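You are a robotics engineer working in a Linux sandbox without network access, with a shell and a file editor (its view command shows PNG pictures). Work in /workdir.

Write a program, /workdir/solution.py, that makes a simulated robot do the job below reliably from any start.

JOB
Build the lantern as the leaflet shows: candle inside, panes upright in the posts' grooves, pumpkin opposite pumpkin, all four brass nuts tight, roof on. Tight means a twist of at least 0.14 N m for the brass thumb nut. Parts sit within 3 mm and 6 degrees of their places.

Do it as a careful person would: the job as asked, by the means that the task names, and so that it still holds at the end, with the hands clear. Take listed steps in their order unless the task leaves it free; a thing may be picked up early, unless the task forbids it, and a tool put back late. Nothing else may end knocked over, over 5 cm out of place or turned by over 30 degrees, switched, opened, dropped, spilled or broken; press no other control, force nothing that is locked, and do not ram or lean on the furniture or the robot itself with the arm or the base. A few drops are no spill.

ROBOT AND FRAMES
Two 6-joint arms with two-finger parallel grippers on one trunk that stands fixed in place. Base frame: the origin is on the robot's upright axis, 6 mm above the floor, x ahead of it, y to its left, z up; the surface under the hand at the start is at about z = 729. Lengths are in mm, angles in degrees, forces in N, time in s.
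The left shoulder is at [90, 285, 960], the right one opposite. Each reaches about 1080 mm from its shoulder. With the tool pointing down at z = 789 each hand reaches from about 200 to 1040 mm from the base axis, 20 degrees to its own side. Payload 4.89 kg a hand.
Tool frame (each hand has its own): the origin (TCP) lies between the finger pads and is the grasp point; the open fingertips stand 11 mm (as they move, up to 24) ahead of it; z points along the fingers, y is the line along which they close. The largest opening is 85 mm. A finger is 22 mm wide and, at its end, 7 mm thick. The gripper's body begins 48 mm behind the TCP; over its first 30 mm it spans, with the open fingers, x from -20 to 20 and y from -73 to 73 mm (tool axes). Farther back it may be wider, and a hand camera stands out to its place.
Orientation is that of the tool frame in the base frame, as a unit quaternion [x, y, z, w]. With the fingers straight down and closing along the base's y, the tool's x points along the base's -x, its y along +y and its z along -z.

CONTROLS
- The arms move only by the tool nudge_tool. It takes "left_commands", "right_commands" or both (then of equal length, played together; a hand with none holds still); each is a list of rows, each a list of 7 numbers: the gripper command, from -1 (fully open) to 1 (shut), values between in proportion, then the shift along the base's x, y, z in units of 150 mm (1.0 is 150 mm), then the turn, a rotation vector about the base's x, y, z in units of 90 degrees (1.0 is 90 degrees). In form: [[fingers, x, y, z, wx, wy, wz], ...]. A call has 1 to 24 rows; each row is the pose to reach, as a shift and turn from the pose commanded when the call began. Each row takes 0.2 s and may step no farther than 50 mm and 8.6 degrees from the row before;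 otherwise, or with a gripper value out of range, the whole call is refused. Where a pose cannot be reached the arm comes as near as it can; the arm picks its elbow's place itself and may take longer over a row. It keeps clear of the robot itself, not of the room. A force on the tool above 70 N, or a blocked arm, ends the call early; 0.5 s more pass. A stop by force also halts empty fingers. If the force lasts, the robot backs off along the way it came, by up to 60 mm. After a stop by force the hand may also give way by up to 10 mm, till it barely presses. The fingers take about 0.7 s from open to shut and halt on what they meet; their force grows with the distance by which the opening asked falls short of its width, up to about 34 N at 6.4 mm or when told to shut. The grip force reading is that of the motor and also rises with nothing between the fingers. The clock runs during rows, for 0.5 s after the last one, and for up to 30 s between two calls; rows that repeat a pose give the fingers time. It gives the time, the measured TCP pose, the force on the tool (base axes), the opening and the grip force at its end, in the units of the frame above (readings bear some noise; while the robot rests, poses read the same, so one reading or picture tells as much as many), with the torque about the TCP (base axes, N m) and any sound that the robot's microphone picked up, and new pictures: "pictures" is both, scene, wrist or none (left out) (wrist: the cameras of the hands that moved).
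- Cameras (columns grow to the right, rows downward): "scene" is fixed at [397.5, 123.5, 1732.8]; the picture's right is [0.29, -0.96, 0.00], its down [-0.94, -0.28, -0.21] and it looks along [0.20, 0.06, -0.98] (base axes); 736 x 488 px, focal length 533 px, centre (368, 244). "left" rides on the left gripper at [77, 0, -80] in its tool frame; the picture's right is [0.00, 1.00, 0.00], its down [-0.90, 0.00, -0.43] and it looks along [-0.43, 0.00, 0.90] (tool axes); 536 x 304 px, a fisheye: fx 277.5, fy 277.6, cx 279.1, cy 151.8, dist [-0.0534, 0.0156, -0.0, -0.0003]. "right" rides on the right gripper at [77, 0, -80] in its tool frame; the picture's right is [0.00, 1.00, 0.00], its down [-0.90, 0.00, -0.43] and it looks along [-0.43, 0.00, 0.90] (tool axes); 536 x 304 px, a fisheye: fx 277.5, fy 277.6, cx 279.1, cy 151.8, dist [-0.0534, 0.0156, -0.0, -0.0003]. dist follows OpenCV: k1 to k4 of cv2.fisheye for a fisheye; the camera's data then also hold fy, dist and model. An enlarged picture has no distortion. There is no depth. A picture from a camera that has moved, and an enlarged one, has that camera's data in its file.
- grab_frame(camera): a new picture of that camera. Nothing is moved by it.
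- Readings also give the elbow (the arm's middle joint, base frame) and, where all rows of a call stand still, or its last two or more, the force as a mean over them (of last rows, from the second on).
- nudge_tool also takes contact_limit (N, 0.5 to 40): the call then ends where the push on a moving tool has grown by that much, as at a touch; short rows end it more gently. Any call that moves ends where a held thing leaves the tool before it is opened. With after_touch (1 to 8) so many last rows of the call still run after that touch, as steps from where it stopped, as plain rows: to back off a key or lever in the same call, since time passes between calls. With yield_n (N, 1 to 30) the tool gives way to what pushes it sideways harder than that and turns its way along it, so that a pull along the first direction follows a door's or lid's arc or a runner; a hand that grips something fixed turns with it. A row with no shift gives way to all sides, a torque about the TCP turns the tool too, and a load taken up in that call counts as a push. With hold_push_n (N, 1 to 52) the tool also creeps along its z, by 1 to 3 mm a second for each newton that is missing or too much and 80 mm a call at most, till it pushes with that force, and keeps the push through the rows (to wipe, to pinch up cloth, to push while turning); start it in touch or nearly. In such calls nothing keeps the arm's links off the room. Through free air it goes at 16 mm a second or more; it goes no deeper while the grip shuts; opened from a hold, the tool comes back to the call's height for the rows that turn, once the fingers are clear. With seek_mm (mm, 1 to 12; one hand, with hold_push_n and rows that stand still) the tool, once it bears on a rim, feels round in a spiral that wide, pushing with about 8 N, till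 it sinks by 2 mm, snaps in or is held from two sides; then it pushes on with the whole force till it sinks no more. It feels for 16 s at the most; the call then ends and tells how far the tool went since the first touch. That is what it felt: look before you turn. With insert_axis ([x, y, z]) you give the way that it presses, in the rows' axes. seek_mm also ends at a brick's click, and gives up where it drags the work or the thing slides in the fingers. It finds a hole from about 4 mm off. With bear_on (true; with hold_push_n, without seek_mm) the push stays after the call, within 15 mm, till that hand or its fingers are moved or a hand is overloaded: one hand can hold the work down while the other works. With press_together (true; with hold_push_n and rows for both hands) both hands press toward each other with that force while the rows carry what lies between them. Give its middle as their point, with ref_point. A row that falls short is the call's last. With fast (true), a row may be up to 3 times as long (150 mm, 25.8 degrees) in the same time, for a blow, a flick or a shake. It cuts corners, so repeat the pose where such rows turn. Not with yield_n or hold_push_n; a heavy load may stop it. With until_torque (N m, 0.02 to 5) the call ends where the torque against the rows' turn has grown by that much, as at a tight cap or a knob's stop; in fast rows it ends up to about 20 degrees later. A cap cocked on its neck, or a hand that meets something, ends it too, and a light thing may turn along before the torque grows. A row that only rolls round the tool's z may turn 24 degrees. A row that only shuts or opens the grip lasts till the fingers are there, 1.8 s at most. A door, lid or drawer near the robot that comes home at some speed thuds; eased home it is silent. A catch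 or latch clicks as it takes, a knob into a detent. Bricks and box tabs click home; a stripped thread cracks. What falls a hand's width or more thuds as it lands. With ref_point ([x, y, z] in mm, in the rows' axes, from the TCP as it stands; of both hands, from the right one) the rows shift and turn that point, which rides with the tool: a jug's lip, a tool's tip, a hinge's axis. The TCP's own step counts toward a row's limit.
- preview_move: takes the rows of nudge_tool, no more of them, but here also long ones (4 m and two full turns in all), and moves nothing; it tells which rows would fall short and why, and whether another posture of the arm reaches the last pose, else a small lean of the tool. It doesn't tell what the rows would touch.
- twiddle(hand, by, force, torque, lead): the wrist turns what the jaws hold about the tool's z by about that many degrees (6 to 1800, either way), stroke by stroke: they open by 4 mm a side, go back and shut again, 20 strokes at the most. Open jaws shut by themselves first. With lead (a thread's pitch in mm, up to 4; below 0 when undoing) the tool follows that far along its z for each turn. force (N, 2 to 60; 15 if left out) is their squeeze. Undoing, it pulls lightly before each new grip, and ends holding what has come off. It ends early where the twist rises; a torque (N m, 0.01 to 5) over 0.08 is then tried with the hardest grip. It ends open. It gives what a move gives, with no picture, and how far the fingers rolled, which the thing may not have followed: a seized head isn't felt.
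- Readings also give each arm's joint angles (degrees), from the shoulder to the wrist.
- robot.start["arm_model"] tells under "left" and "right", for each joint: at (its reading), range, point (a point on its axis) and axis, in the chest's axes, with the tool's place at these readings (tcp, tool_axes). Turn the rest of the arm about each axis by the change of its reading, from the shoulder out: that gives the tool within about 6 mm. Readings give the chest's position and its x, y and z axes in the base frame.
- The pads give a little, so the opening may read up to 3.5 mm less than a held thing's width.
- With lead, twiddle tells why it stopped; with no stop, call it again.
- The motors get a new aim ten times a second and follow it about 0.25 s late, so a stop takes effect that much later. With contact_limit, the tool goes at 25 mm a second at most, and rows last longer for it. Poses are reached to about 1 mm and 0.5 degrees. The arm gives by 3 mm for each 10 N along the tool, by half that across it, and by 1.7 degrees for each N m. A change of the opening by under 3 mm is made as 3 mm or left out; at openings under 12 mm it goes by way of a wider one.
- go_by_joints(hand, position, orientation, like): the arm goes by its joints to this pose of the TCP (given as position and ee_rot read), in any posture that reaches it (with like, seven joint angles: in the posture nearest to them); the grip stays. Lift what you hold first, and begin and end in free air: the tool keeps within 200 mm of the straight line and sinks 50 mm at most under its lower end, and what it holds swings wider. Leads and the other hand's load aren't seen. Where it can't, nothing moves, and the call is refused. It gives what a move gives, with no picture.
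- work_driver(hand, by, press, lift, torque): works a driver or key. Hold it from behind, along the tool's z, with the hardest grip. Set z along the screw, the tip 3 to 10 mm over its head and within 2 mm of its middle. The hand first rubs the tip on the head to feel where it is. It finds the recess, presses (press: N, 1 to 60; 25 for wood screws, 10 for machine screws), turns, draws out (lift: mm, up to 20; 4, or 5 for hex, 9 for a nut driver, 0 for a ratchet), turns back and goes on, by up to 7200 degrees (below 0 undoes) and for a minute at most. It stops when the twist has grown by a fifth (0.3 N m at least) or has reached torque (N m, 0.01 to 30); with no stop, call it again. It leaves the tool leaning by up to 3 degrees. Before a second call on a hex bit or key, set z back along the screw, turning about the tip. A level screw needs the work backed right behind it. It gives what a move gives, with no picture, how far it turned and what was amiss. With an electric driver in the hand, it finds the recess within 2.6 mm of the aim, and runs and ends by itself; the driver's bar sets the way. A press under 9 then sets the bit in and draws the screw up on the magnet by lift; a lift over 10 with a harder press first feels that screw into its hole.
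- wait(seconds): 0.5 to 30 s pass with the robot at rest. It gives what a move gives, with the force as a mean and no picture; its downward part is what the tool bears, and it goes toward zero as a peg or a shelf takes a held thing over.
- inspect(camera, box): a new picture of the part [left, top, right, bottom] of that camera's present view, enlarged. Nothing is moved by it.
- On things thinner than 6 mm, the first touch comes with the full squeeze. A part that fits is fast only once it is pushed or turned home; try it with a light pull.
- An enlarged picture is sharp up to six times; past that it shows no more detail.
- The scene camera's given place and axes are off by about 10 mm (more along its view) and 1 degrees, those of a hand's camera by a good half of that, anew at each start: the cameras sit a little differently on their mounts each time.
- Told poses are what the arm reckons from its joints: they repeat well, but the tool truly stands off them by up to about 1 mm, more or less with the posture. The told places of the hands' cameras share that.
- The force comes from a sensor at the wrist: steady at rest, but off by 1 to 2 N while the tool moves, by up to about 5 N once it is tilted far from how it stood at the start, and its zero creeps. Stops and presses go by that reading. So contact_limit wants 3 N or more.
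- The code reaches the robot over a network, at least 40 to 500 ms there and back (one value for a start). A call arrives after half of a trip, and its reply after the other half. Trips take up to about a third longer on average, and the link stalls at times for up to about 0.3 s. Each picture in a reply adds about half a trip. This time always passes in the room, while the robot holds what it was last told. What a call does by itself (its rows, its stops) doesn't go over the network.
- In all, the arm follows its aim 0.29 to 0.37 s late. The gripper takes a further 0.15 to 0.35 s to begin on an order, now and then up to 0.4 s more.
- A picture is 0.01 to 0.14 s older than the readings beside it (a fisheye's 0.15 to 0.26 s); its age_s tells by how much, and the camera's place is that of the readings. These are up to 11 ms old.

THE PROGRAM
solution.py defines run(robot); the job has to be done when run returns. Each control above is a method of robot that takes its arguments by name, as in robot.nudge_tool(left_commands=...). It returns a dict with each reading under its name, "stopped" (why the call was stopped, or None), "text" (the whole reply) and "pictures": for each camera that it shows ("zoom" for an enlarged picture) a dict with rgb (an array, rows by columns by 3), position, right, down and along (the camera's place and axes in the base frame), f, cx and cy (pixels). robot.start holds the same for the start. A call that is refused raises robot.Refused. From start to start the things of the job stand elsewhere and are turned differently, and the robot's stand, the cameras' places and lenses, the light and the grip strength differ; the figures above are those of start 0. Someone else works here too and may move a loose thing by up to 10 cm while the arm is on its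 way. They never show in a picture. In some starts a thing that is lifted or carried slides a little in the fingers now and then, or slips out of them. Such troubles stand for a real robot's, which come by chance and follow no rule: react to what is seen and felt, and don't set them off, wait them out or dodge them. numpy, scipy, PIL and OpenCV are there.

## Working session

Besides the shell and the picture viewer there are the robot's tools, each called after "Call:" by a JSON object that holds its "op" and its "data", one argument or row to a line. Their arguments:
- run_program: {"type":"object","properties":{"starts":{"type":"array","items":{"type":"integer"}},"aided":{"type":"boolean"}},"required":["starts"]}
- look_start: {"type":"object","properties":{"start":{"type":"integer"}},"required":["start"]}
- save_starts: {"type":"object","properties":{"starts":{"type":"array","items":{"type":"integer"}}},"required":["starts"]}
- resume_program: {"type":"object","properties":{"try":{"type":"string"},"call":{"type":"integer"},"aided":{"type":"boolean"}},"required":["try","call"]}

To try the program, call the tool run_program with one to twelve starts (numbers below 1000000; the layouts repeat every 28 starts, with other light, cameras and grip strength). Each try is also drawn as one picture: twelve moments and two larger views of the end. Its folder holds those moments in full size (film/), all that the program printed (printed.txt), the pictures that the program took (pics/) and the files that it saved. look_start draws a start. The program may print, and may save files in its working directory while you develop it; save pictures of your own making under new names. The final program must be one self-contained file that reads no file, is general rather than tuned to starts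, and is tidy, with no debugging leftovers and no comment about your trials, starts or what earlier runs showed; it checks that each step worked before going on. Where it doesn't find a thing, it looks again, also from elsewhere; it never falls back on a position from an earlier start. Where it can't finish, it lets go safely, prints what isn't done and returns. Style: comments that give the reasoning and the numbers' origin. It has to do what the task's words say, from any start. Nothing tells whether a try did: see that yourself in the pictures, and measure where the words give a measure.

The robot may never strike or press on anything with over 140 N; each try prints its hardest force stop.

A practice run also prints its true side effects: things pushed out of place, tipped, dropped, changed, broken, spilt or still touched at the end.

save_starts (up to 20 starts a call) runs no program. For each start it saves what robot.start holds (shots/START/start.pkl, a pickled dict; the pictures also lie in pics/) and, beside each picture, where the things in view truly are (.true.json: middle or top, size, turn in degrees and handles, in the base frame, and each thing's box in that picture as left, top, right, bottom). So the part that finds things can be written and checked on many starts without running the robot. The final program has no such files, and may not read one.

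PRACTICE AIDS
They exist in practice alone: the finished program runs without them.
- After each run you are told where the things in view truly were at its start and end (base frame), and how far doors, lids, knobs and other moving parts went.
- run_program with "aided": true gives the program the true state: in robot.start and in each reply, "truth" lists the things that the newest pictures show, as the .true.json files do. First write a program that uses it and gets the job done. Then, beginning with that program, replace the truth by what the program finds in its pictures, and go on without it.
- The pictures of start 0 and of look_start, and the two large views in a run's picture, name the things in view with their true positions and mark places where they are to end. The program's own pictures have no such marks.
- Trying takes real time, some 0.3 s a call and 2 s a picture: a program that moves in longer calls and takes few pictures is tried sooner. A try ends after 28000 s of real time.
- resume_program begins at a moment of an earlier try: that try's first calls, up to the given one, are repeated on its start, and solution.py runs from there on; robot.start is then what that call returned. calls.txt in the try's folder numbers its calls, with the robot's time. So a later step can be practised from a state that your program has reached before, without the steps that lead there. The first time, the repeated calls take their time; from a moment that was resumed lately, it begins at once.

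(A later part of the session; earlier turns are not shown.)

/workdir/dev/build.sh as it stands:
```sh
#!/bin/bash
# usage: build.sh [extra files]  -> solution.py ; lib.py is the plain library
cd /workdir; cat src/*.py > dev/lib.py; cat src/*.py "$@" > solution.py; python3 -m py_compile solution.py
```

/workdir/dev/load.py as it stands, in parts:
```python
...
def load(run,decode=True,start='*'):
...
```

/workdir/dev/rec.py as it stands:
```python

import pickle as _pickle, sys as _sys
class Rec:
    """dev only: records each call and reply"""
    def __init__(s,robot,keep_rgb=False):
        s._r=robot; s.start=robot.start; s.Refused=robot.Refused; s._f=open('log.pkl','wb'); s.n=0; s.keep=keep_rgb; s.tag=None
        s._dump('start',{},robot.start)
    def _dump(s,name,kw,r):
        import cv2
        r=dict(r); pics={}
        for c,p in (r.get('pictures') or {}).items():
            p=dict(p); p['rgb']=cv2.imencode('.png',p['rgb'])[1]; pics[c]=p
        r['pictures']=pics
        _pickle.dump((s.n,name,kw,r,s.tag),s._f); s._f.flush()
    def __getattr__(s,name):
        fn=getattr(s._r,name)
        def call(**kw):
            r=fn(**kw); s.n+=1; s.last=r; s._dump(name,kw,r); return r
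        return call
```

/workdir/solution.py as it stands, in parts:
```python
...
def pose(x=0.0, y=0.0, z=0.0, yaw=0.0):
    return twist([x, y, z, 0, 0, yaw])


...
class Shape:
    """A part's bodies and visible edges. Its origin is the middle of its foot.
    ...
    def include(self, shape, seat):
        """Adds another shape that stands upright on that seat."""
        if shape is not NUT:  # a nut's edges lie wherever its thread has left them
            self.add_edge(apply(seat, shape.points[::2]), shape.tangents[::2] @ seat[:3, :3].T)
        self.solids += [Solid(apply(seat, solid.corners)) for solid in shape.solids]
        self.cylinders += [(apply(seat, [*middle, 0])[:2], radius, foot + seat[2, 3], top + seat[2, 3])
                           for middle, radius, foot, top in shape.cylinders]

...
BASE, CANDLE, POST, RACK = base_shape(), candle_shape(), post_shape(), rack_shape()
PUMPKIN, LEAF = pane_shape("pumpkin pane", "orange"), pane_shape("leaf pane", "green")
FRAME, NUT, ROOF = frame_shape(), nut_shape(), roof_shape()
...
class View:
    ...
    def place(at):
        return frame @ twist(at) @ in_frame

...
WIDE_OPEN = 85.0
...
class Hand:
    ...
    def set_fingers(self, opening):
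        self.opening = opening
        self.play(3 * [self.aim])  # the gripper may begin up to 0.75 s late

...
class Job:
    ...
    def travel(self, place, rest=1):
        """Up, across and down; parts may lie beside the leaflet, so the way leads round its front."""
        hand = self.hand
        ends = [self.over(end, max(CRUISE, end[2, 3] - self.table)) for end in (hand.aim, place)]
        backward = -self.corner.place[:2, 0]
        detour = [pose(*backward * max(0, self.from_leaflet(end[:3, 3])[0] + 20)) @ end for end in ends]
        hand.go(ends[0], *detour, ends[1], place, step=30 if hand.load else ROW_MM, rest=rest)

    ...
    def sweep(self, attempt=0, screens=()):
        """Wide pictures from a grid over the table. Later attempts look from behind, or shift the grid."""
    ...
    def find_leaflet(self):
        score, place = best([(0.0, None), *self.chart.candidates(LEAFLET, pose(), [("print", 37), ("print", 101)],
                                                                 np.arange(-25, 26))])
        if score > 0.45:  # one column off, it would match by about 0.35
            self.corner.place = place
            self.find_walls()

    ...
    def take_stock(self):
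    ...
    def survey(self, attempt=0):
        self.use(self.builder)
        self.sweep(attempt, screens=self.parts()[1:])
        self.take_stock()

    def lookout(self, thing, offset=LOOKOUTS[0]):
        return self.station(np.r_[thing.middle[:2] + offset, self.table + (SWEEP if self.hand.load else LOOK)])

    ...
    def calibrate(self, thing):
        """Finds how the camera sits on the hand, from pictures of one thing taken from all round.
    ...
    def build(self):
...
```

View /workdir/tmp/m1.png

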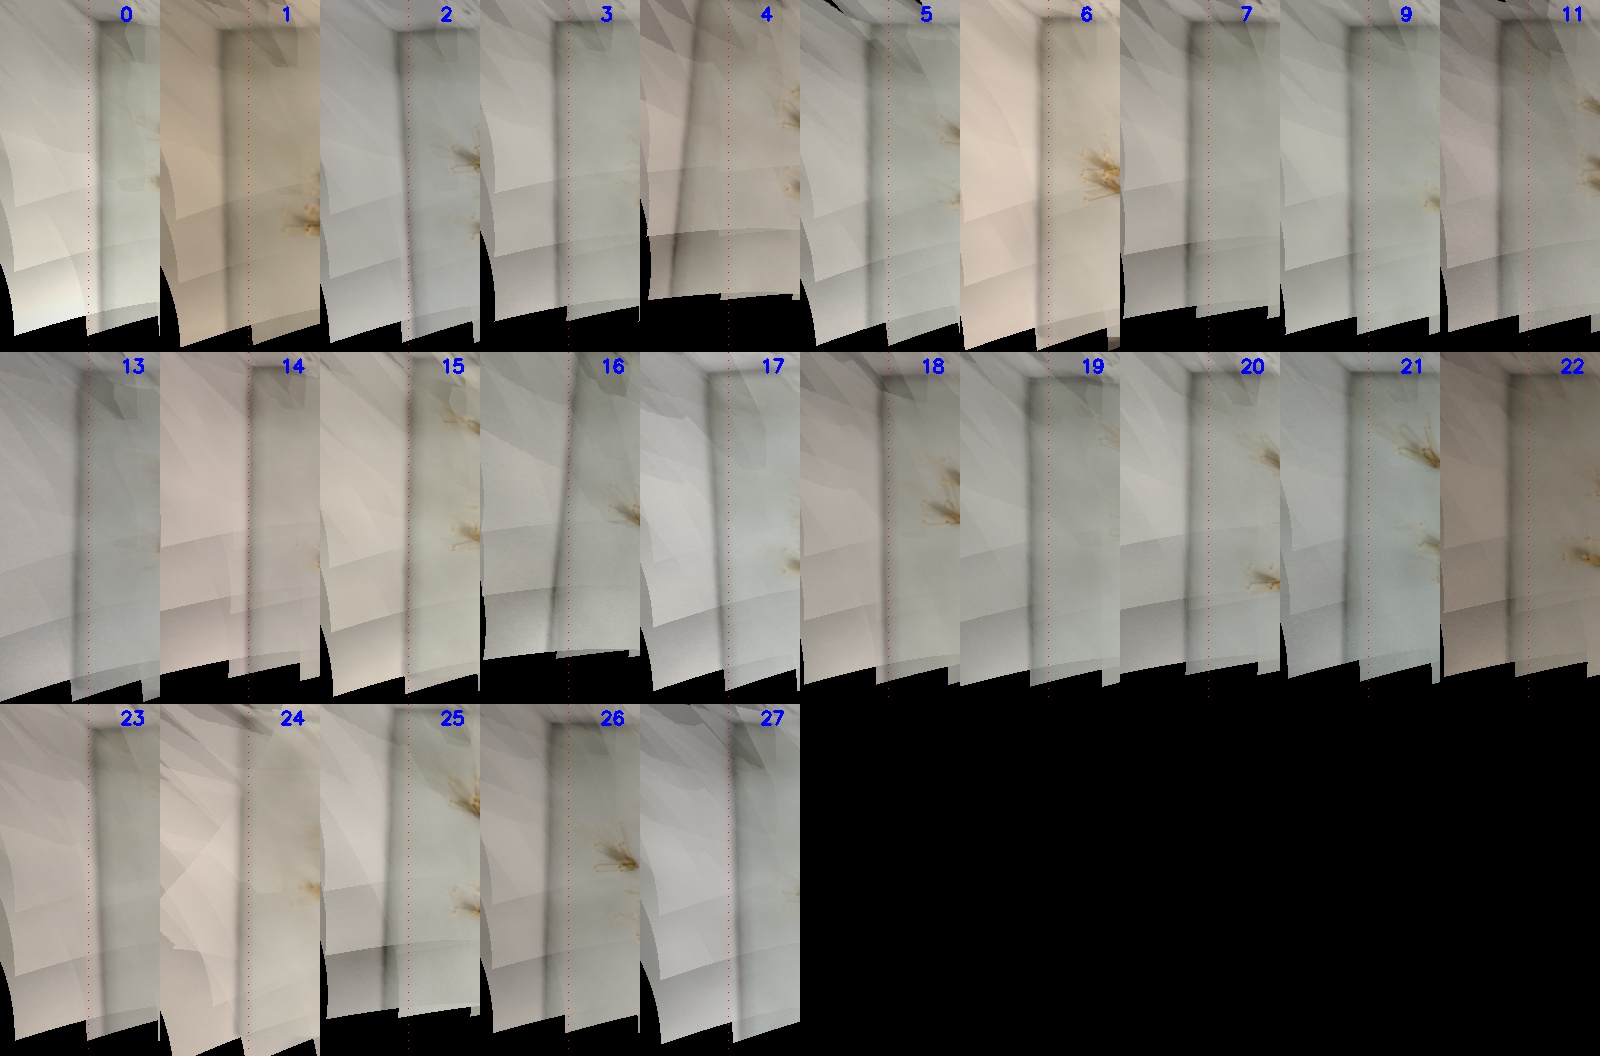

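Call:
{"op": "run_program", "data": {
  "starts": [544,548,549,550,551,552,553,554,555,556,557,558]
}}

```text
start 544: the program ran to its end; ended at 1238 s after 631 calls; force stops 0; side effects: none; picture: runs/050_start544/film.png
truly, at the start (base frame, mm): lantern base middle [655.0, 220.0, 802.0], turned 10.0 degrees; grooved post middle [531.0, 368.0, 785.0], turned -113.0 degrees; grooved post middle [508.0, 447.0, 785.0], turned -27.0 degrees; grooved post middle [577.0, 467.0, 785.0], turned -106.0 degrees; grooved post middle [823.0, 477.0, 785.0], turned 168.0 degrees; pumpkin pane middle [630.0, 367.0, 789.0], turned -80.0 degrees; leaf pane middle [587.0, 359.0, 789.0], turned -80.0 degrees; pumpkin pane middle [673.0, 375.0, 789.0], turned -80.0 degrees; leaf pane middle [717.0, 383.0, 789.0], turned -80.0 degrees; battery candle middle [400.0, 16.0, 770.0], turned -47.0 degrees; lantern frame middle [677.0, 13.0, 745.0], turned -64.0 degrees; lantern roof middle [859.0, -73.0, 760.0], turned -96.0 degrees; brass thumb nut middle [508.0, 247.0, 749.0], turned -120.0 degrees; brass thumb nut middle [793.0, -69.0, 749.0], turned 177.0 degrees; brass thumb nut middle [385.0, 73.0, 749.0], turned -24.0 degrees; brass thumb nut middle [498.0, -11.0, 749.0], turned 27.0 degrees
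truly, at the end (base frame, mm): lantern base middle [657.0, 221.0, 802.0], turned 7.0 degrees; grooved post middle [701.0, 186.0, 799.0], turned 97.0 degrees; grooved post middle [622.0, 176.0, 799.0], turned 7.0 degrees; grooved post middle [612.0, 256.0, 799.0], turned -83.0 degrees; grooved post middle [691.0, 266.0, 799.0], turned -173.0 degrees; pumpkin pane middle [661.0, 181.0, 800.0], turned 8.0 degrees; leaf pane middle [617.0, 217.0, 800.0], turned -83.0 degrees; pumpkin pane middle [651.0, 261.0, 800.0], turned 7.0 degrees; leaf pane middle [696.0, 227.0, 800.0], turned -82.0 degrees; battery candle middle [656.0, 221.0, 788.0], turned -50.0 degrees; lantern frame middle [656.0, 221.0, 849.0], turned -83.0 degrees; lantern roof middle [656.0, 221.0, 869.0], turned -82.0 degrees; brass thumb nut middle [612.0, 256.0, 864.0], turned -113.0 degrees; brass thumb nut middle [622.0, 176.0, 864.0], turned -157.0 degrees; brass thumb nut middle [701.0, 186.0, 864.0], turned -24.0 degrees; brass thumb nut middle [691.0, 266.0, 864.0], turned 22.0 degrees
The lantern is built.

start 548: the program ran to its end; ended at 1337 s after 636 calls; force stops 0; side effects: none; picture: runs/050_start548/film.png
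truly, at the start (base frame, mm): lantern base middle [474.0, 265.0, 800.0], turned 138.0 degrees; grooved post middle [483.0, 433.0, 783.0], turned -78.0 degrees; grooved post middle [486.0, 492.0, 783.0], turned -4.0 degrees; grooved post middle [687.0, 480.0, 783.0], turned -70.0 degrees; grooved post middle [575.0, 609.0, 783.0], turned 171.0 degrees; pumpkin pane middle [627.0, 404.0, 787.0], turned -86.0 degrees; leaf pane middle [584.0, 401.0, 787.0], turned -86.0 degrees; pumpkin pane middle [671.0, 406.0, 787.0], turned -86.0 degrees; leaf pane middle [715.0, 409.0, 787.0], turned -86.0 degrees; battery candle middle [501.0, 97.0, 768.0], turned 82.0 degrees; lantern frame middle [654.0, 263.0, 743.0], turned 97.0 degrees; lantern roof middle [614.0, 40.0, 758.0], turned -6.0 degrees; brass thumb nut middle [642.0, 130.0, 747.0], turned -104.0 degrees; brass thumb nut middle [453.0, 5.0, 747.0], turned 147.0 degrees; brass thumb nut middle [745.0, -117.0, 747.0], turned 27.0 degrees; brass thumb nut middle [704.0, 48.0, 747.0], turned -138.0 degrees
truly, at the end (base frame, mm): lantern base middle [477.0, 265.0, 800.0], turned 136.0 degrees; grooved post middle [476.0, 321.0, 797.0], turned -134.0 degrees; grooved post middle [421.0, 264.0, 797.0], turned -44.0 degrees; grooved post middle [478.0, 208.0, 797.0], turned 46.0 degrees; grooved post middle [533.0, 266.0, 797.0], turned 135.0 degrees; leaf pane middle [505.0, 236.0, 798.0], turned 46.0 degrees; pumpkin pane middle [449.0, 236.0, 798.0], turned -44.0 degrees; lantern frame middle [478.0, 265.0, 847.0], turned 46.0 degrees; lantern roof middle [478.0, 265.0, 867.0], turned -44.0 degrees; brass thumb nut middle [478.0, 208.0, 862.0], turned -118.0 degrees; brass thumb nut middle [533.0, 266.0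, 862.0], turned 152.0 degrees; brass thumb nut middle [420.0, 264.0, 862.0], turned -73.0 degrees; brass thumb nut middle [476.0, 322.0, 862.0], turned -161.0 degrees
Setback: the left hand did not arrive: stopped in row 6 (left hand): the held thing left the tool; the commanded pose is now the measured one.
Setback: the left hand did not arrive: stopped in row 5 (left hand): the held thing left the tool; the commanded pose is now the measured one.
The lantern is built.

start 549: the program ran to its end; ended at 1164 s after 602 calls; force stops 0; side effects: none; picture: runs/050_start549/film.png
truly, at the start (base frame, mm): lantern base middle [560.0, 151.0, 790.0], turned -148.0 degrees; grooved post middle [540.0, 448.0, 773.0], turned -74.0 degrees; grooved post middle [501.0, 526.0, 773.0], turned 45.0 degrees; grooved post middle [582.0, 462.0, 773.0], turned -101.0 degrees; grooved post middle [640.0, 464.0, 773.0], turned 177.0 degrees; pumpkin pane middle [553.0, 297.0, 777.0], turned -90.0 degrees; leaf pane middle [509.0, 297.0, 777.0], turned -90.0 degrees; pumpkin pane middle [597.0, 297.0, 777.0], turned -90.0 degrees; leaf pane middle [641.0, 298.0, 777.0], turned -90.0 degrees; battery candle middle [716.0, 294.0, 758.0], turned 167.0 degrees; lantern frame middle [431.0, -85.0, 733.0], turned 32.0 degrees; lantern roof middle [801.0, -95.0, 748.0], turned -48.0 degrees; brass thumb nut middle [722.0, 120.0, 737.0], turned -112.0 degrees; brass thumb nut middle [709.0, -146.0, 737.0], turned -41.0 degrees; brass thumb nut middle [656.0, -68.0, 737.0], turned 0.0 degrees; brass thumb nut middle [593.0, 15.0, 737.0], turned -123.0 degrees
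truly, at the end (base frame, mm): lantern base middle [564.0, 152.0, 790.0], turned -149.0 degrees; grooved post middle [618.0, 138.0, 787.0], turned 121.0 degrees; grooved post middle [550.0, 97.0, 787.0], turned 31.0 degrees; grooved post middle [508.0, 165.0, 787.0], turned -59.0 degrees; grooved post middle [577.0, 206.0, 787.0], turned -149.0 degrees; pumpkin pane middle [543.0, 186.0, 788.0], turned 31.0 degrees; leaf pane middle [597.0, 172.0, 788.0], turned -59.0 degrees; pumpkin pane middle [585.0, 117.0, 788.0], turned 31.0 degrees; leaf pane middle [529.0, 132.0, 788.0], turned -59.0 degrees; battery candle middle [563.0, 151.0, 776.0], turned -162.0 degrees; lantern frame middle [564.0, 151.0, 837.0], turned 31.0 degrees; lantern roof middle [564.0, 151.0, 857.0], turned -59.0 degrees; brass thumb nut middle [550.0, 97.0, 852.0], turned -91.0 degrees; brass thumb nut middle [619.0, 138.0, 852.0], turned -46.0 degrees; brass thumb nut middle [509.0, 165.0, 852.0], turned -43.0 degrees; brass thumb nut middle [578.0, 206.0, 852.0], turned -135.0 degrees
The lantern is built.

start 550: the program ran to its end; ended at 1179 s after 570 calls; force stops 0; side effects: none; picture: runs/050_start550/film.png
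truly, at the start (base frame, mm): lantern base middle [576.0, 216.0, 793.0], turned 114.0 degrees; grooved post middle [498.0, 424.0, 776.0], turned -82.0 degrees; grooved post middle [698.0, 577.0, 776.0], turned 19.0 degrees; grooved post middle [727.0, 465.0, 776.0], turned -86.0 degrees; grooved post middle [618.0, 611.0, 776.0], turned 146.0 degrees; pumpkin pane middle [617.0, 360.0, 780.0], turned -86.0 degrees; leaf pane middle [573.0, 358.0, 780.0], turned -86.0 degrees; pumpkin pane middle [661.0, 363.0, 780.0], turned -86.0 degrees; leaf pane middle [704.0, 366.0, 780.0], turned -86.0 degrees; battery candle middle [703.0, 183.0, 762.0], turned -144.0 degrees; lantern frame middle [602.0, -23.0, 736.0], turned 1.0 degrees; lantern roof middle [721.0, 7.0, 752.0], turned -168.0 degrees; brass thumb nut middle [772.0, -123.0, 741.0], turned 122.0 degrees; brass thumb nut middle [585.0, -115.0, 741.0], turned -131.0 degrees; brass thumb nut middle [479.0, -128.0, 741.0], turned -108.0 degrees; brass thumb nut middle [466.0, 0.0, 741.0], turned 38.0 degrees
truly, at the end (base frame, mm): lantern base middle [578.0, 216.0, 793.0], turned 112.0 degrees; grooved post middle [600.0, 268.0, 791.0], turned -158.0 degrees; grooved post middle [555.0, 164.0, 791.0], turned 22.0 degrees; grooved post middle [526.0, 239.0, 791.0], turned -69.0 degrees; grooved post middle [630.0, 194.0, 791.0], turned 112.0 degrees; pumpkin pane middle [592.0, 179.0, 792.0], turned 22.0 degrees; leaf pane middle [541.0, 202.0, 792.0], turned -68.0 degrees; pumpkin pane middle [563.0, 253.0, 792.0], turned 22.0 degrees; leaf pane middle [615.0, 231.0, 792.0], turned -68.0 degrees; battery candle middle [577.0, 216.0, 779.0], turned -152.0 degrees; lantern frame middle [578.0, 216.0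, 841.0], turned 22.0 degrees; lantern roof middle [578.0, 216.0, 860.0], turned -158.0 degrees; brass thumb nut middle [630.0, 193.0, 855.0], turned 126.0 degrees; brass thumb nut middle [555.0, 164.0, 855.0], turned -143.0 degrees; brass thumb nut middle [526.0, 238.0, 855.0], turned -101.0 degrees; brass thumb nut middle [600.0, 268.0, 855.0], turned 34.0 degrees
The lantern is built.

start 551: the program ran to its end; ended at 1248 s after 586 calls; force stops 0; side effects: none; picture: runs/050_start551/film.png
truly, at the start (base frame, mm): lantern base middle [695.0, 177.0, 799.0], turned -12.0 degrees; grooved post middle [620.0, 462.0, 782.0], turned -100.0 degrees; grooved post middle [579.0, 400.0, 782.0], turned -4.0 degrees; grooved post middle [562.0, 329.0, 782.0], turned -54.0 degrees; grooved post middle [803.0, 487.0, 782.0], turned -169.0 degrees; pumpkin pane middle [672.0, 375.0, 786.0], turned -87.0 degrees; leaf pane middle [628.0, 372.0, 786.0], turned -87.0 degrees; pumpkin pane middle [716.0, 377.0, 786.0], turned -87.0 degrees; leaf pane middle [760.0, 379.0, 786.0], turned -87.0 degrees; battery candle middle [777.0, -76.0, 767.0], turned -107.0 degrees; lantern frame middle [614.0, -29.0, 742.0], turned -78.0 degrees; lantern roof middle [751.0, 41.0, 757.0], turned 26.0 degrees; brass thumb nut middle [485.0, 181.0, 746.0], turned -54.0 degrees; brass thumb nut middle [723.0, -72.0, 746.0], turned 173.0 degrees; brass thumb nut middle [473.0, 52.0, 746.0], turned 112.0 degrees; brass thumb nut middle [566.0, -162.0, 746.0], turned 98.0 degrees
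truly, at the end (base frame, mm): lantern base middle [696.0, 176.0, 799.0], turned -13.0 degrees; grooved post middle [667.0, 224.0, 796.0], turned -103.0 degrees; grooved post middle [726.0, 128.0, 796.0], turned 77.0 degrees; grooved post middle [648.0, 146.0, 796.0], turned -13.0 degrees; pumpkin pane middle [705.0, 215.0, 797.0], turned -13.0 degrees; leaf pane middle [657.0, 184.0, 797.0], turned 77.0 degrees; pumpkin pane middle [687.0, 137.0, 797.0], turned -13.0 degrees; lantern frame middle [696.0, 175.0, 846.0], turned -103.0 degrees; lantern roof middle [696.0, 175.0, 866.0], turned 77.0 degrees; brass thumb nut middle [666.0, 224.0, 861.0], turned -88.0 degrees; brass thumb nut middle [744.0, 206.0, 861.0], turned 134.0 degrees; brass thumb nut middle [726.0, 128.0, 861.0], turned 88.0 degrees; brass thumb nut middle [648.0, 146.0, 861.0], turned 90.0 degrees; tail feather middle [600.0, -409.0, 790.0], turned -87.0 degrees
Setback: the nut is not as it was seen.
The lantern is built.

start 552: the program ran to its end; ended at 1684 s after 717 calls; force stops 0; side effects: none; picture: runs/050_start552/film.png
truly, at the start (base frame, mm): lantern base middle [657.0, 218.0, 807.0], turned -169.0 degrees; grooved post middle [618.0, 494.0, 789.0], turned -66.0 degrees; grooved post middle [452.0, 557.0, 789.0], turned -22.0 degrees; grooved post middle [713.0, 492.0, 789.0], turned -76.0 degrees; grooved post middle [740.0, 564.0, 789.0], turned -163.0 degrees; pumpkin pane middle [581.0, 377.0, 793.0], turned -74.0 degrees; leaf pane middle [539.0, 365.0, 793.0], turned -74.0 degrees; pumpkin pane middle [623.0, 389.0, 793.0], turned -74.0 degrees; leaf pane middle [665.0, 402.0, 793.0], turned -74.0 degrees; battery candle middle [434.0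, 197.0, 775.0], turned 169.0 degrees; lantern frame middle [604.0, 44.0, 749.0], turned -88.0 degrees; lantern roof middle [750.0, 6.0, 765.0], turned 67.0 degrees; brass thumb nut middle [855.0, -59.0, 754.0], turned -127.0 degrees; brass thumb nut middle [471.0, -112.0, 754.0], turned 131.0 degrees; brass thumb nut middle [460.0, -1.0, 754.0], turned -38.0 degrees; brass thumb nut middle [540.0, 152.0, 754.0], turned 97.0 degrees
truly, at the end (base frame, mm): lantern base middle [656.0, 218.0, 807.0], turned -170.0 degrees; grooved post middle [702.0, 186.0, 804.0], turned 100.0 degrees; grooved post middle [623.0, 171.0, 804.0], turned 10.0 degrees; grooved post middle [610.0, 251.0, 804.0], turned -80.0 degrees; grooved post middle [689.0, 264.0, 804.0], turned -171.0 degrees; pumpkin pane middle [649.0, 257.0, 805.0], turned 10.0 degrees; leaf pane middle [617.0, 210.0, 805.0], turned -80.0 degrees; pumpkin pane middle [662.0, 178.0, 805.0], turned 11.0 degrees; lantern frame middle [656.0, 217.0, 854.0], turned -80.0 degrees; lantern roof middle [656.0, 218.0, 873.0], turned 100.0 degrees; brass thumb nut middle [689.0, 264.0, 868.0], turned -108.0 degrees; brass thumb nut middle [610.0, 250.0, 868.0], turned 114.0 degrees; brass thumb nut middle [703.0, 185.0, 868.0], turned -22.0 degrees; brass thumb nut middle [624.0, 171.0, 868.0], turned 71.0 degrees; pane holder middle [602.0, 383.0, 755.0], turned -73.0 degrees
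Setback: the left hand did not arrive: stopped in row 4 (left hand): the held thing left the tool; the commanded pose is now the measured one.
Setback: the left hand did not arrive: stopped in row 4 (left hand): the held thing left the tool; the commanded pose is now the measured one.
Setback: the nut is not as it was seen.
The lantern is built.

start 553: the program ran to its end; ended at 1318 s after 647 calls; force stops 0; side effects: none; picture: runs/050_start553/film.png
truly, at the start (base frame, mm): lantern base middle [674.0, 30.0, 800.0], turned -103.0 degrees; grooved post middle [468.0, 494.0, 783.0], turned -77.0 degrees; grooved post middle [686.0, 438.0, 783.0], turned 28.0 degrees; grooved post middle [533.0, 530.0, 783.0], turned -44.0 degrees; grooved post middle [753.0, 575.0, 783.0], turned -171.0 degrees; pumpkin pane middle [536.0, 375.0, 787.0], turned -65.0 degrees; leaf pane middle [496.0, 356.0, 787.0], turned -65.0 degrees; pumpkin pane middle [576.0, 393.0, 787.0], turned -65.0 degrees; leaf pane middle [616.0, 412.0, 787.0], turned -65.0 degrees; battery candle middle [715.0, 293.0, 768.0], turned 20.0 degrees; lantern frame middle [389.0, 127.0, 743.0], turned -144.0 degrees; lantern roof middle [613.0, -96.0, 758.0], turned -90.0 degrees; brass thumb nut middle [477.0, -81.0, 747.0], turned 108.0 degrees; brass thumb nut middle [536.0, -59.0, 747.0], turned -66.0 degrees; brass thumb nut middle [723.0, -145.0, 747.0], turned 171.0 degrees; brass thumb nut middle [801.0, -86.0, 747.0], turned 17.0 degrees
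truly, at the end (base frame, mm): lantern base middle [676.0, 30.0, 800.0], turned -105.0 degrees; grooved post middle [648.0, 79.0, 797.0], turned -106.0 degrees; grooved post middle [704.0, -20.0, 797.0], turned 74.0 degrees; grooved post middle [627.0, 2.0, 797.0], turned -15.0 degrees; grooved post middle [725.0, 57.0, 797.0], turned 163.0 degrees; pumpkin pane middle [686.0, 68.0, 798.0], turned -16.0 degrees; leaf pane middle [715.0, 18.0, 798.0], turned 75.0 degrees; pumpkin pane middle [666.0, -9.0, 798.0], turned -16.0 degrees; leaf pane middle [638.0, 40.0, 798.0], turned 75.0 degrees; battery candle middle [676.0, 30.0, 786.0], turned -2.0 degrees; lantern frame middle [677.0, 30.0, 847.0], turned 165.0 degrees; lantern roof middle [677.0, 29.0, 867.0], turned -105.0 degrees; brass thumb nut middle [704.0, -20.0, 862.0], turned 91.0 degrees; brass thumb nut middle [627.0, 2.0, 862.0], turned -87.0 degrees; brass thumb nut middle [725.0, 58.0, 862.0], turned 91.0 degrees; brass thumb nut middle [648.0, 79.0, 862.0], turned -1.0 degrees
The lantern is built.

start 554: the program ran to its end; ended at 1326 s after 599 calls; force stops 0; side effects: none; picture: runs/050_start554/film.png
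truly, at the start (base frame, mm): lantern base middle [567.0, 238.0, 794.0], turned 14.0 degrees; grooved post middle [560.0, 469.0, 777.0], turned -83.0 degrees; grooved post middle [518.0, 566.0, 777.0], turned 14.0 degrees; grooved post middle [682.0, 514.0, 777.0], turned -70.0 degrees; grooved post middle [691.0, 473.0, 777.0], turned -155.0 degrees; pumpkin pane middle [571.0, 386.0, 781.0], turned -84.0 degrees; leaf pane middle [527.0, 382.0, 781.0], turned -84.0 degrees; pumpkin pane middle [615.0, 391.0, 781.0], turned -84.0 degrees; leaf pane middle [659.0, 395.0, 781.0], turned -84.0 degrees; battery candle middle [749.0, 109.0, 762.0], turned -150.0 degrees; lantern frame middle [450.0, 28.0, 737.0], turned -32.0 degrees; lantern roof middle [658.0, 96.0, 752.0], turned 76.0 degrees; brass thumb nut middle [614.0, -23.0, 741.0], turned 70.0 degrees; brass thumb nut middle [564.0, -131.0, 741.0], turned 11.0 degrees; brass thumb nut middle [679.0, -118.0, 741.0], turned -117.0 degrees; brass thumb nut middle [661.0, 3.0, 741.0], turned 130.0 degrees
truly, at the end (base frame, mm): lantern base middle [566.0, 238.0, 794.0], turned 14.0 degrees; grooved post middle [518.0, 267.0, 791.0], turned -76.0 degrees; grooved post middle [537.0, 189.0, 791.0], turned 14.0 degrees; grooved post middle [596.0, 286.0, 791.0], turned -166.0 degrees; grooved post middle [615.0, 208.0, 791.0], turned 105.0 degrees; pumpkin pane middle [556.0, 276.0, 792.0], turned 14.0 degrees; leaf pane middle [527.0, 229.0, 792.0], turned -76.0 degrees; pumpkin pane middle [575.0, 199.0, 792.0], turned 14.0 degrees; leaf pane middle [605.0, 247.0, 792.0], turned -77.0 degrees; battery candle middle [566.0, 237.0, 780.0], turned -132.0 degrees; lantern frame middle [566.0, 238.0, 841.0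], turned 13.0 degrees; lantern roof middle [566.0, 238.0, 861.0], turned 104.0 degrees; brass thumb nut middle [596.0, 286.0, 856.0], turned 76.0 degrees; brass thumb nut middle [518.0, 267.0, 856.0], turned 30.0 degrees; brass thumb nut middle [615.0, 208.0, 856.0], turned -106.0 degrees; brass thumb nut middle [537.0, 189.0, 856.0], turned 118.0 degrees
The lantern is built.

start 555: the program ran to its end; ended at 1459 s after 774 calls; force stops 0; side effects: none; picture: runs/050_start555/film.png
truly, at the start (base frame, mm): lantern base middle [690.0, 240.0, 804.0], turned 103.0 degrees; grooved post middle [501.0, 424.0, 786.0], turned -62.0 degrees; grooved post middle [481.0, 522.0, 786.0], turned 24.0 degrees; grooved post middle [656.0, 506.0, 786.0], turned -95.0 degrees; grooved post middle [801.0, 552.0, 786.0], turned -149.0 degrees; pumpkin pane middle [617.0, 393.0, 790.0], turned -96.0 degrees; leaf pane middle [573.0, 397.0, 790.0], turned -96.0 degrees; pumpkin pane middle [661.0, 388.0, 790.0], turned -96.0 degrees; leaf pane middle [704.0, 384.0, 790.0], turned -96.0 degrees; battery candle middle [737.0, 72.0, 772.0], turned 177.0 degrees; lantern frame middle [636.0, 26.0, 746.0], turned 175.0 degrees; lantern roof middle [473.0, -7.0, 762.0], turned 43.0 degrees; brass thumb nut middle [569.0, 225.0, 751.0], turned -122.0 degrees; brass thumb nut middle [809.0, 23.0, 751.0], turned -107.0 degrees; brass thumb nut middle [498.0, 194.0, 751.0], turned -126.0 degrees; brass thumb nut middle [821.0, -103.0, 751.0], turned -98.0 degrees
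truly, at the end (base frame, mm): lantern base middle [687.0, 241.0, 804.0], turned 102.0 degrees; grooved post middle [734.0, 210.0, 801.0], turned 102.0 degrees; grooved post middle [656.0, 194.0, 801.0], turned 12.0 degrees; grooved post middle [640.0, 272.0, 801.0], turned -78.0 degrees; grooved post middle [718.0, 289.0, 801.0], turned -169.0 degrees; pumpkin pane middle [679.0, 280.0, 802.0], turned -168.0 degrees; leaf pane middle [648.0, 233.0, 802.0], turned 102.0 degrees; pumpkin pane middle [696.0, 202.0, 802.0], turned -168.0 degrees; leaf pane middle [726.0, 250.0, 802.0], turned 102.0 degrees; battery candle middle [686.0, 241.0, 789.0], turned -179.0 degrees; lantern frame middle [687.0, 242.0, 851.0], turned -169.0 degrees; lantern roof middle [687.0, 242.0, 870.0], turned 11.0 degrees; brass thumb nut middle [718.0, 289.0, 865.0], turned -110.0 degrees; brass thumb nut middle [735.0, 210.0, 865.0], turned -113.0 degrees; brass thumb nut middle [656.0, 194.0, 865.0], turned -109.0 degrees; brass thumb nut middle [640.0, 272.0, 865.0], turned -58.0 degrees
The lantern is built.

start 556: the program ran to its end; ended at 1579 s after 640 calls; force stops 0; side effects: none; picture: runs/050_start556/film.png
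truly, at the start (base frame, mm): lantern base middle [749.0, 478.0, 796.0], turned 85.0 degrees; grooved post middle [783.0, 726.0, 779.0], turned -81.0 degrees; grooved post middle [771.0, 798.0, 779.0], turned 14.0 degrees; grooved post middle [919.0, 604.0, 779.0], turned -67.0 degrees; grooved post middle [880.0, 731.0, 779.0], turned 165.0 degrees; pumpkin pane middle [759.0, 610.0, 783.0], turned -99.0 degrees; leaf pane middle [716.0, 617.0, 783.0], turned -99.0 degrees; pumpkin pane middle [803.0, 603.0, 783.0], turned -99.0 degrees; leaf pane middle [846.0, 596.0, 783.0], turned -99.0 degrees; battery candle middle [838.0, 272.0, 764.0], turned 94.0 degrees; lantern frame middle [662.0, 264.0, 739.0], turned -97.0 degrees; lantern roof middle [616.0, 79.0, 754.0], turned -105.0 degrees; brass thumb nut middle [889.0, 94.0, 743.0], turned 159.0 degrees; brass thumb nut middle [634.0, 142.0, 743.0], turned 62.0 degrees; brass thumb nut middle [813.0, 149.0, 743.0], turned 116.0 degrees; brass thumb nut middle [895.0, 483.0, 743.0], turned -12.0 degrees
truly, at the end (base frame, mm): lantern base middle [749.0, 480.0, 796.0], turned 85.0 degrees; grooved post middle [792.0, 516.0, 793.0], turned 175.0 degrees; grooved post middle [706.0, 444.0, 793.0], turned -5.0 degrees; grooved post middle [713.0, 524.0, 793.0], turned -95.0 degrees; grooved post middle [785.0, 437.0, 793.0], turned 85.0 degrees; pumpkin pane middle [752.0, 520.0, 794.0], turned 175.0 degrees; pumpkin pane middle [745.0, 441.0, 794.0], turned 175.0 degrees; leaf pane middle [710.0, 484.0, 794.0], turned -95.0 degrees; lantern frame middle [750.0, 480.0, 843.0], turned -95.0 degrees; lantern roof middle [750.0, 481.0, 863.0], turned -95.0 degrees; brass thumb nut middle [706.0, 444.0, 858.0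], turned -125.0 degrees; brass thumb nut middle [785.0, 437.0, 858.0], turned 142.0 degrees; brass thumb nut middle [793.0, 516.0, 858.0], turned 97.0 degrees; brass thumb nut middle [713.0, 524.0, 858.0], turned -83.0 degrees
Setback: the nut is not as it was seen.
The lantern is built.

start 557: the program ran to its end; ended at 1377 s after 661 calls; force stops 0; side effects: none; picture: runs/050_start557/film.png
truly, at the start (base frame, mm): lantern base middle [587.0, 190.0, 795.0], turned -51.0 degrees; grooved post middle [556.0, 476.0, 778.0], turned -83.0 degrees; grooved post middle [498.0, 528.0, 778.0], turned -16.0 degrees; grooved post middle [753.0, 521.0, 778.0], turned -99.0 degrees; grooved post middle [742.0, 565.0, 778.0], turned 168.0 degrees; pumpkin pane middle [626.0, 370.0, 782.0], turned -90.0 degrees; leaf pane middle [582.0, 370.0, 782.0], turned -90.0 degrees; pumpkin pane middle [670.0, 370.0, 782.0], turned -90.0 degrees; leaf pane middle [714.0, 370.0, 782.0], turned -90.0 degrees; battery candle middle [554.0, -183.0, 763.0], turned -7.0 degrees; lantern frame middle [528.0, -48.0, 738.0], turned 82.0 degrees; lantern roof middle [739.0, 219.0, 753.0], turned 22.0 degrees; brass thumb nut middle [651.0, -118.0, 742.0], turned -97.0 degrees; brass thumb nut middle [629.0, 37.0, 742.0], turned 9.0 degrees; brass thumb nut middle [679.0, -54.0, 742.0], turned 104.0 degrees; brass thumb nut middle [750.0, -35.0, 742.0], turned 81.0 degrees
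truly, at the end (base frame, mm): lantern base middle [588.0, 191.0, 795.0], turned -52.0 degrees; grooved post middle [532.0, 198.0, 792.0], turned -52.0 degrees; grooved post middle [581.0, 135.0, 792.0], turned 38.0 degrees; grooved post middle [595.0, 247.0, 792.0], turned -142.0 degrees; grooved post middle [644.0, 184.0, 792.0], turned 128.0 degrees; pumpkin pane middle [612.0, 159.0, 793.0], turned -142.0 degrees; leaf pane middle [556.0, 166.0, 793.0], turned 128.0 degrees; pumpkin pane middle [563.0, 222.0, 793.0], turned -142.0 degrees; leaf pane middle [619.0, 216.0, 793.0], turned 128.0 degrees; lantern frame middle [589.0, 191.0, 842.0], turned 128.0 degrees; lantern roof middle [589.0, 191.0, 862.0], turned 38.0 degrees; brass thumb nut middle [595.0, 247.0, 857.0], turned 8.0 degrees; brass thumb nut middle [644.0, 184.0, 857.0], turned 4.0 degrees; brass thumb nut middle [581.0, 135.0, 857.0], turned 97.0 degrees; brass thumb nut middle [532.0, 198.0, 857.0], turned 50.0 degrees
Setback: the left hand did not arrive: stopped in row 9 (left hand): the held thing left the tool; the commanded pose is now the measured one.
The lantern is built.

start 558: the program ran to its end; ended at 1412 s after 692 calls; force stops 0; side effects: none; picture: runs/050_start558/film.png
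truly, at the start (base frame, mm): lantern base middle [616.0, 119.0, 801.0], turned -64.0 degrees; grooved post middle [488.0, 402.0, 784.0], turned -60.0 degrees; grooved post middle [534.0, 374.0, 784.0], turned 34.0 degrees; grooved post middle [580.0, 395.0, 784.0], turned -111.0 degrees; grooved post middle [658.0, 492.0, 784.0], turned -151.0 degrees; pumpkin pane middle [662.0, 312.0, 788.0], turned -89.0 degrees; leaf pane middle [618.0, 311.0, 788.0], turned -89.0 degrees; pumpkin pane middle [706.0, 312.0, 788.0], turned -89.0 degrees; leaf pane middle [750.0, 312.0, 788.0], turned -89.0 degrees; battery candle middle [633.0, -24.0, 769.0], turned -63.0 degrees; lantern frame middle [469.0, -59.0, 744.0], turned -148.0 degrees; lantern roof middle [534.0, -185.0, 759.0], turned 78.0 degrees; brass thumb nut middle [748.0, -84.0, 748.0], turned -176.0 degrees; brass thumb nut middle [718.0, -13.0, 748.0], turned -80.0 degrees; brass thumb nut middle [698.0, 229.0, 748.0], turned -54.0 degrees; brass thumb nut middle [645.0, -124.0, 748.0], turned 65.0 degrees
truly, at the end (base frame, mm): lantern base middle [617.0, 118.0, 801.0], turned -68.0 degrees; grooved post middle [595.0, 66.0, 798.0], turned 22.0 degrees; grooved post middle [669.0, 96.0, 798.0], turned 112.0 degrees; grooved post middle [564.0, 139.0, 798.0], turned -68.0 degrees; grooved post middle [638.0, 170.0, 798.0], turned -157.0 degrees; pumpkin pane middle [632.0, 81.0, 799.0], turned 22.0 degrees; leaf pane middle [580.0, 103.0, 799.0], turned -67.0 degrees; pumpkin pane middle [601.0, 155.0, 799.0], turned 22.0 degrees; leaf pane middle [654.0, 134.0, 799.0], turned -67.0 degrees; battery candle middle [616.0, 117.0, 787.0], turned -45.0 degrees; lantern frame middle [617.0, 117.0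, 848.0], turned -157.0 degrees; lantern roof middle [617.0, 118.0, 868.0], turned 113.0 degrees; brass thumb nut middle [564.0, 140.0, 863.0], turned 173.0 degrees; brass thumb nut middle [638.0, 170.0, 863.0], turned -99.0 degrees; brass thumb nut middle [595.0, 66.0, 863.0], turned -7.0 degrees; brass thumb nut middle [669.0, 96.0, 863.0], turned 35.0 degrees
Setback: the nut is not as it was seen.
The lantern is built.
```

```bash
cd /workdir && cmp solution.py tmp/solution_050.py && echo same; cat tmp/checks.py; awk '$2>1150 && $2<1330 {printf "%s:%s:%s ", $1, int($2), substr($4,1,1)}' runs/049_start544/calls.txt
```

```text
same
import sys,glob,json,os,numpy as np
from PIL import Image,ImageDraw
run=int(sys.argv[1]); which=int(sys.argv[2]); tiles=[]
for d in sorted(glob.glob(f'runs/{run:03d}_start*')):
    Z=sorted(glob.glob(d+'/pics/*_zoom.json'),key=lambda f:int(os.path.basename(f).split('_')[0]))
    N=[int(os.path.basename(f).split('_')[0]) for f in Z]; J=[json.load(open(f)) for f in Z]
    P=np.array([j.get('position') or j['camera']['position'] for j in J]); last=P[-1]
    pairs=[Z[i] for i in range(len(Z)-1) if N[i+1]==N[i]+1 and np.linalg.norm((P[i]-last)[:2])<12 and abs(P[i][2]-last[2])<4]
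    im=Image.open(pairs[which].replace('.json','.png')).convert('RGB'); im.thumbnail((380,330))
    t=Image.new('RGB',(380,330)); t.paste(im); ImageDraw.Draw(t).text((4,4),f'{d[-3:]} checks {len(pairs)}',fill=(0,0,255)); tiles.append(t)
m=Image.new('RGB',(380*4,330*((len(tiles)+3)//4)))
for i,t in enumerate(tiles): m.paste(t,(380*(i%4),330*(i//4)))
m.save('tmp/m1.png')
610:1150:n 611:1152:n 612:1152:i 613:1152:i 614:1155:n 615:1155:i 616:1159:n 617:1165:n 618:1165:i 619:1166:n 620:1167:n 621:1169:n 622:1171:n 623:1174:n 624:1176:n 625:1177:n 626:1177:i 627:1178:i 628:1179:n 629:1180:n 630:1182:n 631:1185:n 632:1187:n 633:1191:n 634:1196:n 635:1200:n 636:1206:n 637:1210:n 638:1215:n 639:1219:n 640:1225:n 641:1229:n 642:1235:n 643:1240:n 644:1245:n 645:1250:n 646:1256:n 647:1259:n 648:1262:n 649:1264:n 650:1265:n 651:1267:n 652:1269:n 653:1270:n 654:1273:n 655:1273:i 656:1273:i 657:1275:n 658:1280:n 659:1280:i 660:1281:n 661:1286:n 662:1287:n 663:1287:g 664:1289:n 665:1289:g 666:1291:n 667:1291:g 668:1293:n 669:1293:g 670:1295:n 671:1295:g 672:1297:n 673:1297:g 674:1299:n 675:1299:g 676:1301:n 677:1301:g 678:1303:n 679:1303:g 680:1305:n 681:1305:g 682:1307:n 683:1307:g 684:1309:n 685:1309:g 686:1318:n 687:1318:i 688:1319:n 689:1319:i 690:1322:n 691:1326:n 692:1326:i 693:1329:n 694:1329:i 
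```

Call:
{"op": "save_starts", "data": {
  "starts": [544]
}}

```text
shots/544: start.pkl, pics/000_scene.true.json, pics/000_right.true.json, pics/000_left.true.json
```

```bash
cd /workdir && rm -f tmp/m1.png && python3 tmp/checks.py 50 -7 && echo drawn
```

```text
drawn
```

View /workdir/tmp/m1.png

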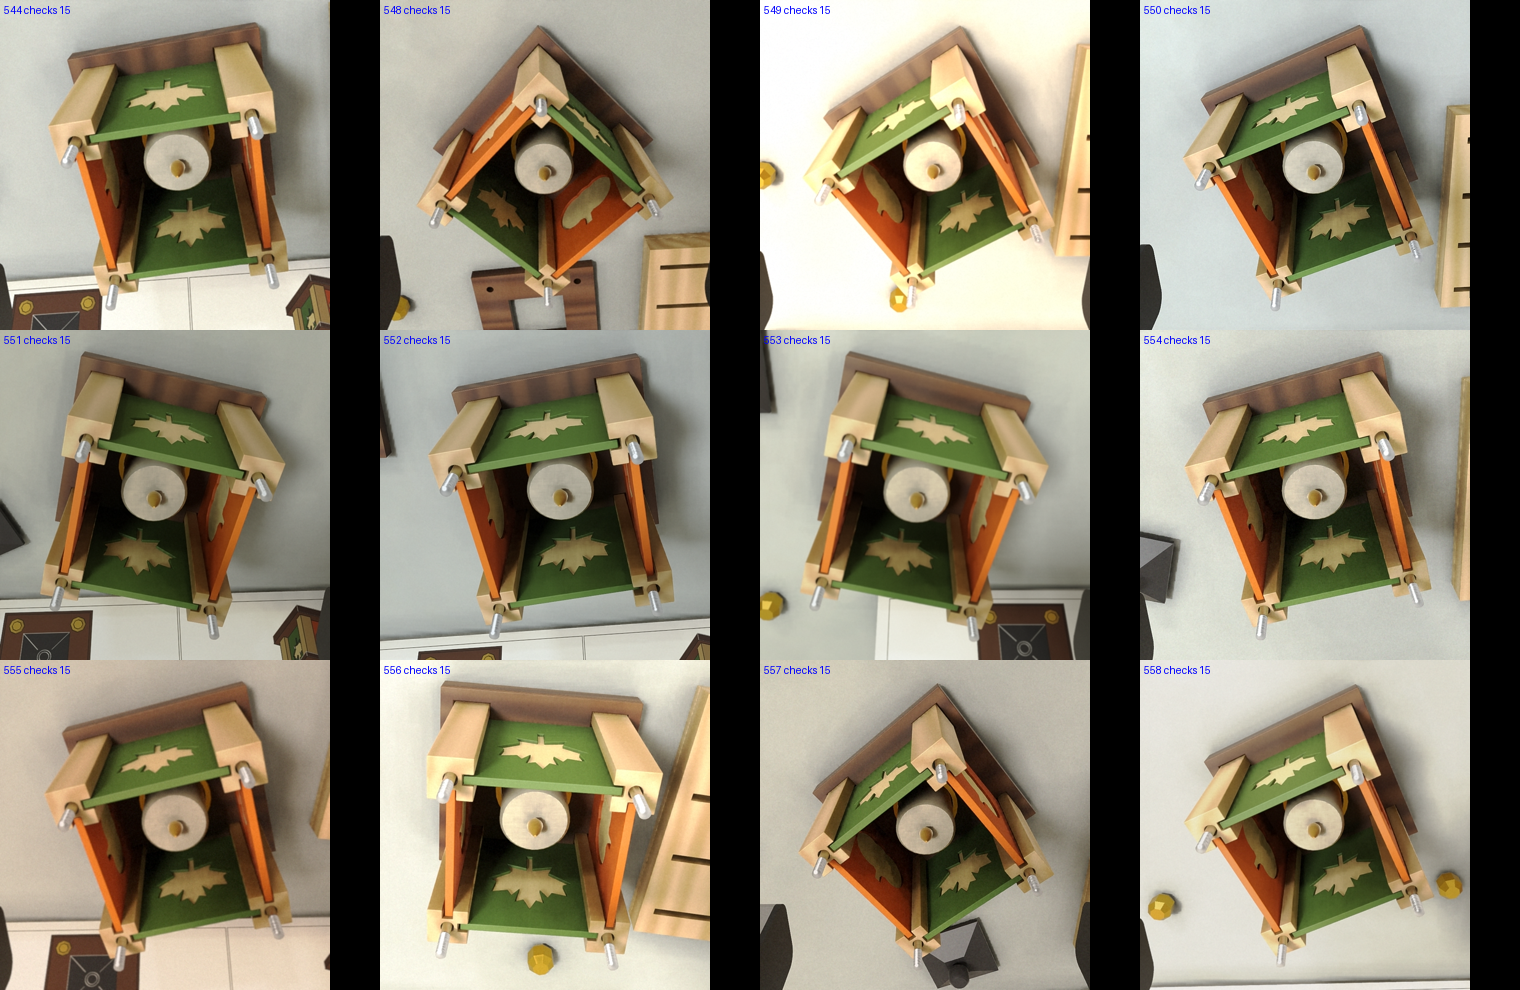

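```bash
cd /workdir && cp shots/544/start.pkl tmp/start544.pkl && cat > tmp/res544.py <<'EOF'
def run(robot):
    s0=_pickle.load(open('/workdir/tmp/start544.pkl','rb')); now=robot.start
    robot.start=s0; job=Job(Rec(robot))
    for h in job.hands: h.reading=now; h.aim=h.tool
    job.hand=job.builder; job.hand.set_fingers(WIDE_OPEN); job.table=740.; job.corner.place[2,3]=740
    job.lantern.place=pose(656,220,740,9)
    for shape in (CANDLE,POST,PUMPKIN,LEAF,FRAME,NUT):
        job.built+=[(shape,seat) for seat in job.open_seats.pop(shape)]
    job.lantern.shape=Shape('lantern',period=90)
    for part in job.built: job.lantern.shape.include(*part)
    job.sweep(); job.find_leaflet()
    job.travel(job.lookout(job.lantern)); job.calibrate(job.lantern); job.table=job.lantern.place[2,3]
    job.survey(); job.find_leaflet(); job.take_stock(); job.setbacks=1; job.prepare=lambda:None; job.build()
EOF
dev/build.sh dev/rec.py dev/hooks.py tmp/res544.py
```

```text
(no output)
```

Call:
{"op": "resume_program", "data": {
  "try": "049_start544",
  "call": 662
}}

```text
start 544: the program ran to its end; ended at 1509 s after 152 calls; force stops 0; side effects: none; picture: runs/052_start544/film.png
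truly, at the start (base frame, mm): lantern base middle [655.0, 220.0, 802.0], turned 10.0 degrees; grooved post middle [531.0, 368.0, 785.0], turned -113.0 degrees; grooved post middle [508.0, 447.0, 785.0], turned -27.0 degrees; grooved post middle [577.0, 467.0, 785.0], turned -106.0 degrees; grooved post middle [823.0, 477.0, 785.0], turned 168.0 degrees; pumpkin pane middle [630.0, 367.0, 789.0], turned -80.0 degrees; leaf pane middle [587.0, 359.0, 789.0], turned -80.0 degrees; pumpkin pane middle [673.0, 375.0, 789.0], turned -80.0 degrees; leaf pane middle [717.0, 383.0, 789.0], turned -80.0 degrees; battery candle middle [400.0, 16.0, 770.0], turned -47.0 degrees; lantern frame middle [677.0, 13.0, 745.0], turned -64.0 degrees; lantern roof middle [859.0, -73.0, 760.0], turned -96.0 degrees; brass thumb nut middle [508.0, 247.0, 749.0], turned -120.0 degrees; brass thumb nut middle [793.0, -69.0, 749.0], turned 177.0 degrees; brass thumb nut middle [385.0, 73.0, 749.0], turned -24.0 degrees; brass thumb nut middle [498.0, -11.0, 749.0], turned 27.0 degrees
truly, at the end (base frame, mm): lantern base middle [656.0, 220.0, 802.0], turned 9.0 degrees; grooved post middle [689.0, 266.0, 799.0], turned -171.0 degrees; grooved post middle [622.0, 174.0, 799.0], turned 9.0 degrees; grooved post middle [609.0, 254.0, 799.0], turned -81.0 degrees; grooved post middle [701.0, 187.0, 799.0], turned 99.0 degrees; pumpkin pane middle [649.0, 259.0, 800.0], turned 9.0 degrees; leaf pane middle [615.0, 215.0, 800.0], turned -81.0 degrees; pumpkin pane middle [661.0, 181.0, 800.0], turned 9.0 degrees; lantern frame middle [655.0, 220.0, 849.0], turned -81.0 degrees; lantern roof middle [655.0, 220.0, 869.0], turned -81.0 degrees; brass thumb nut middle [701.0, 187.0, 864.0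], turned -112.0 degrees; brass thumb nut middle [610.0, 254.0, 864.0], turned -157.0 degrees; brass thumb nut middle [689.0, 266.0, 864.0], turned -25.0 degrees; brass thumb nut middle [622.0, 175.0, 864.0], turned 22.0 degrees; tail feather middle [603.0, -406.0, 793.0], turned -88.0 degrees
The lantern is built.
```

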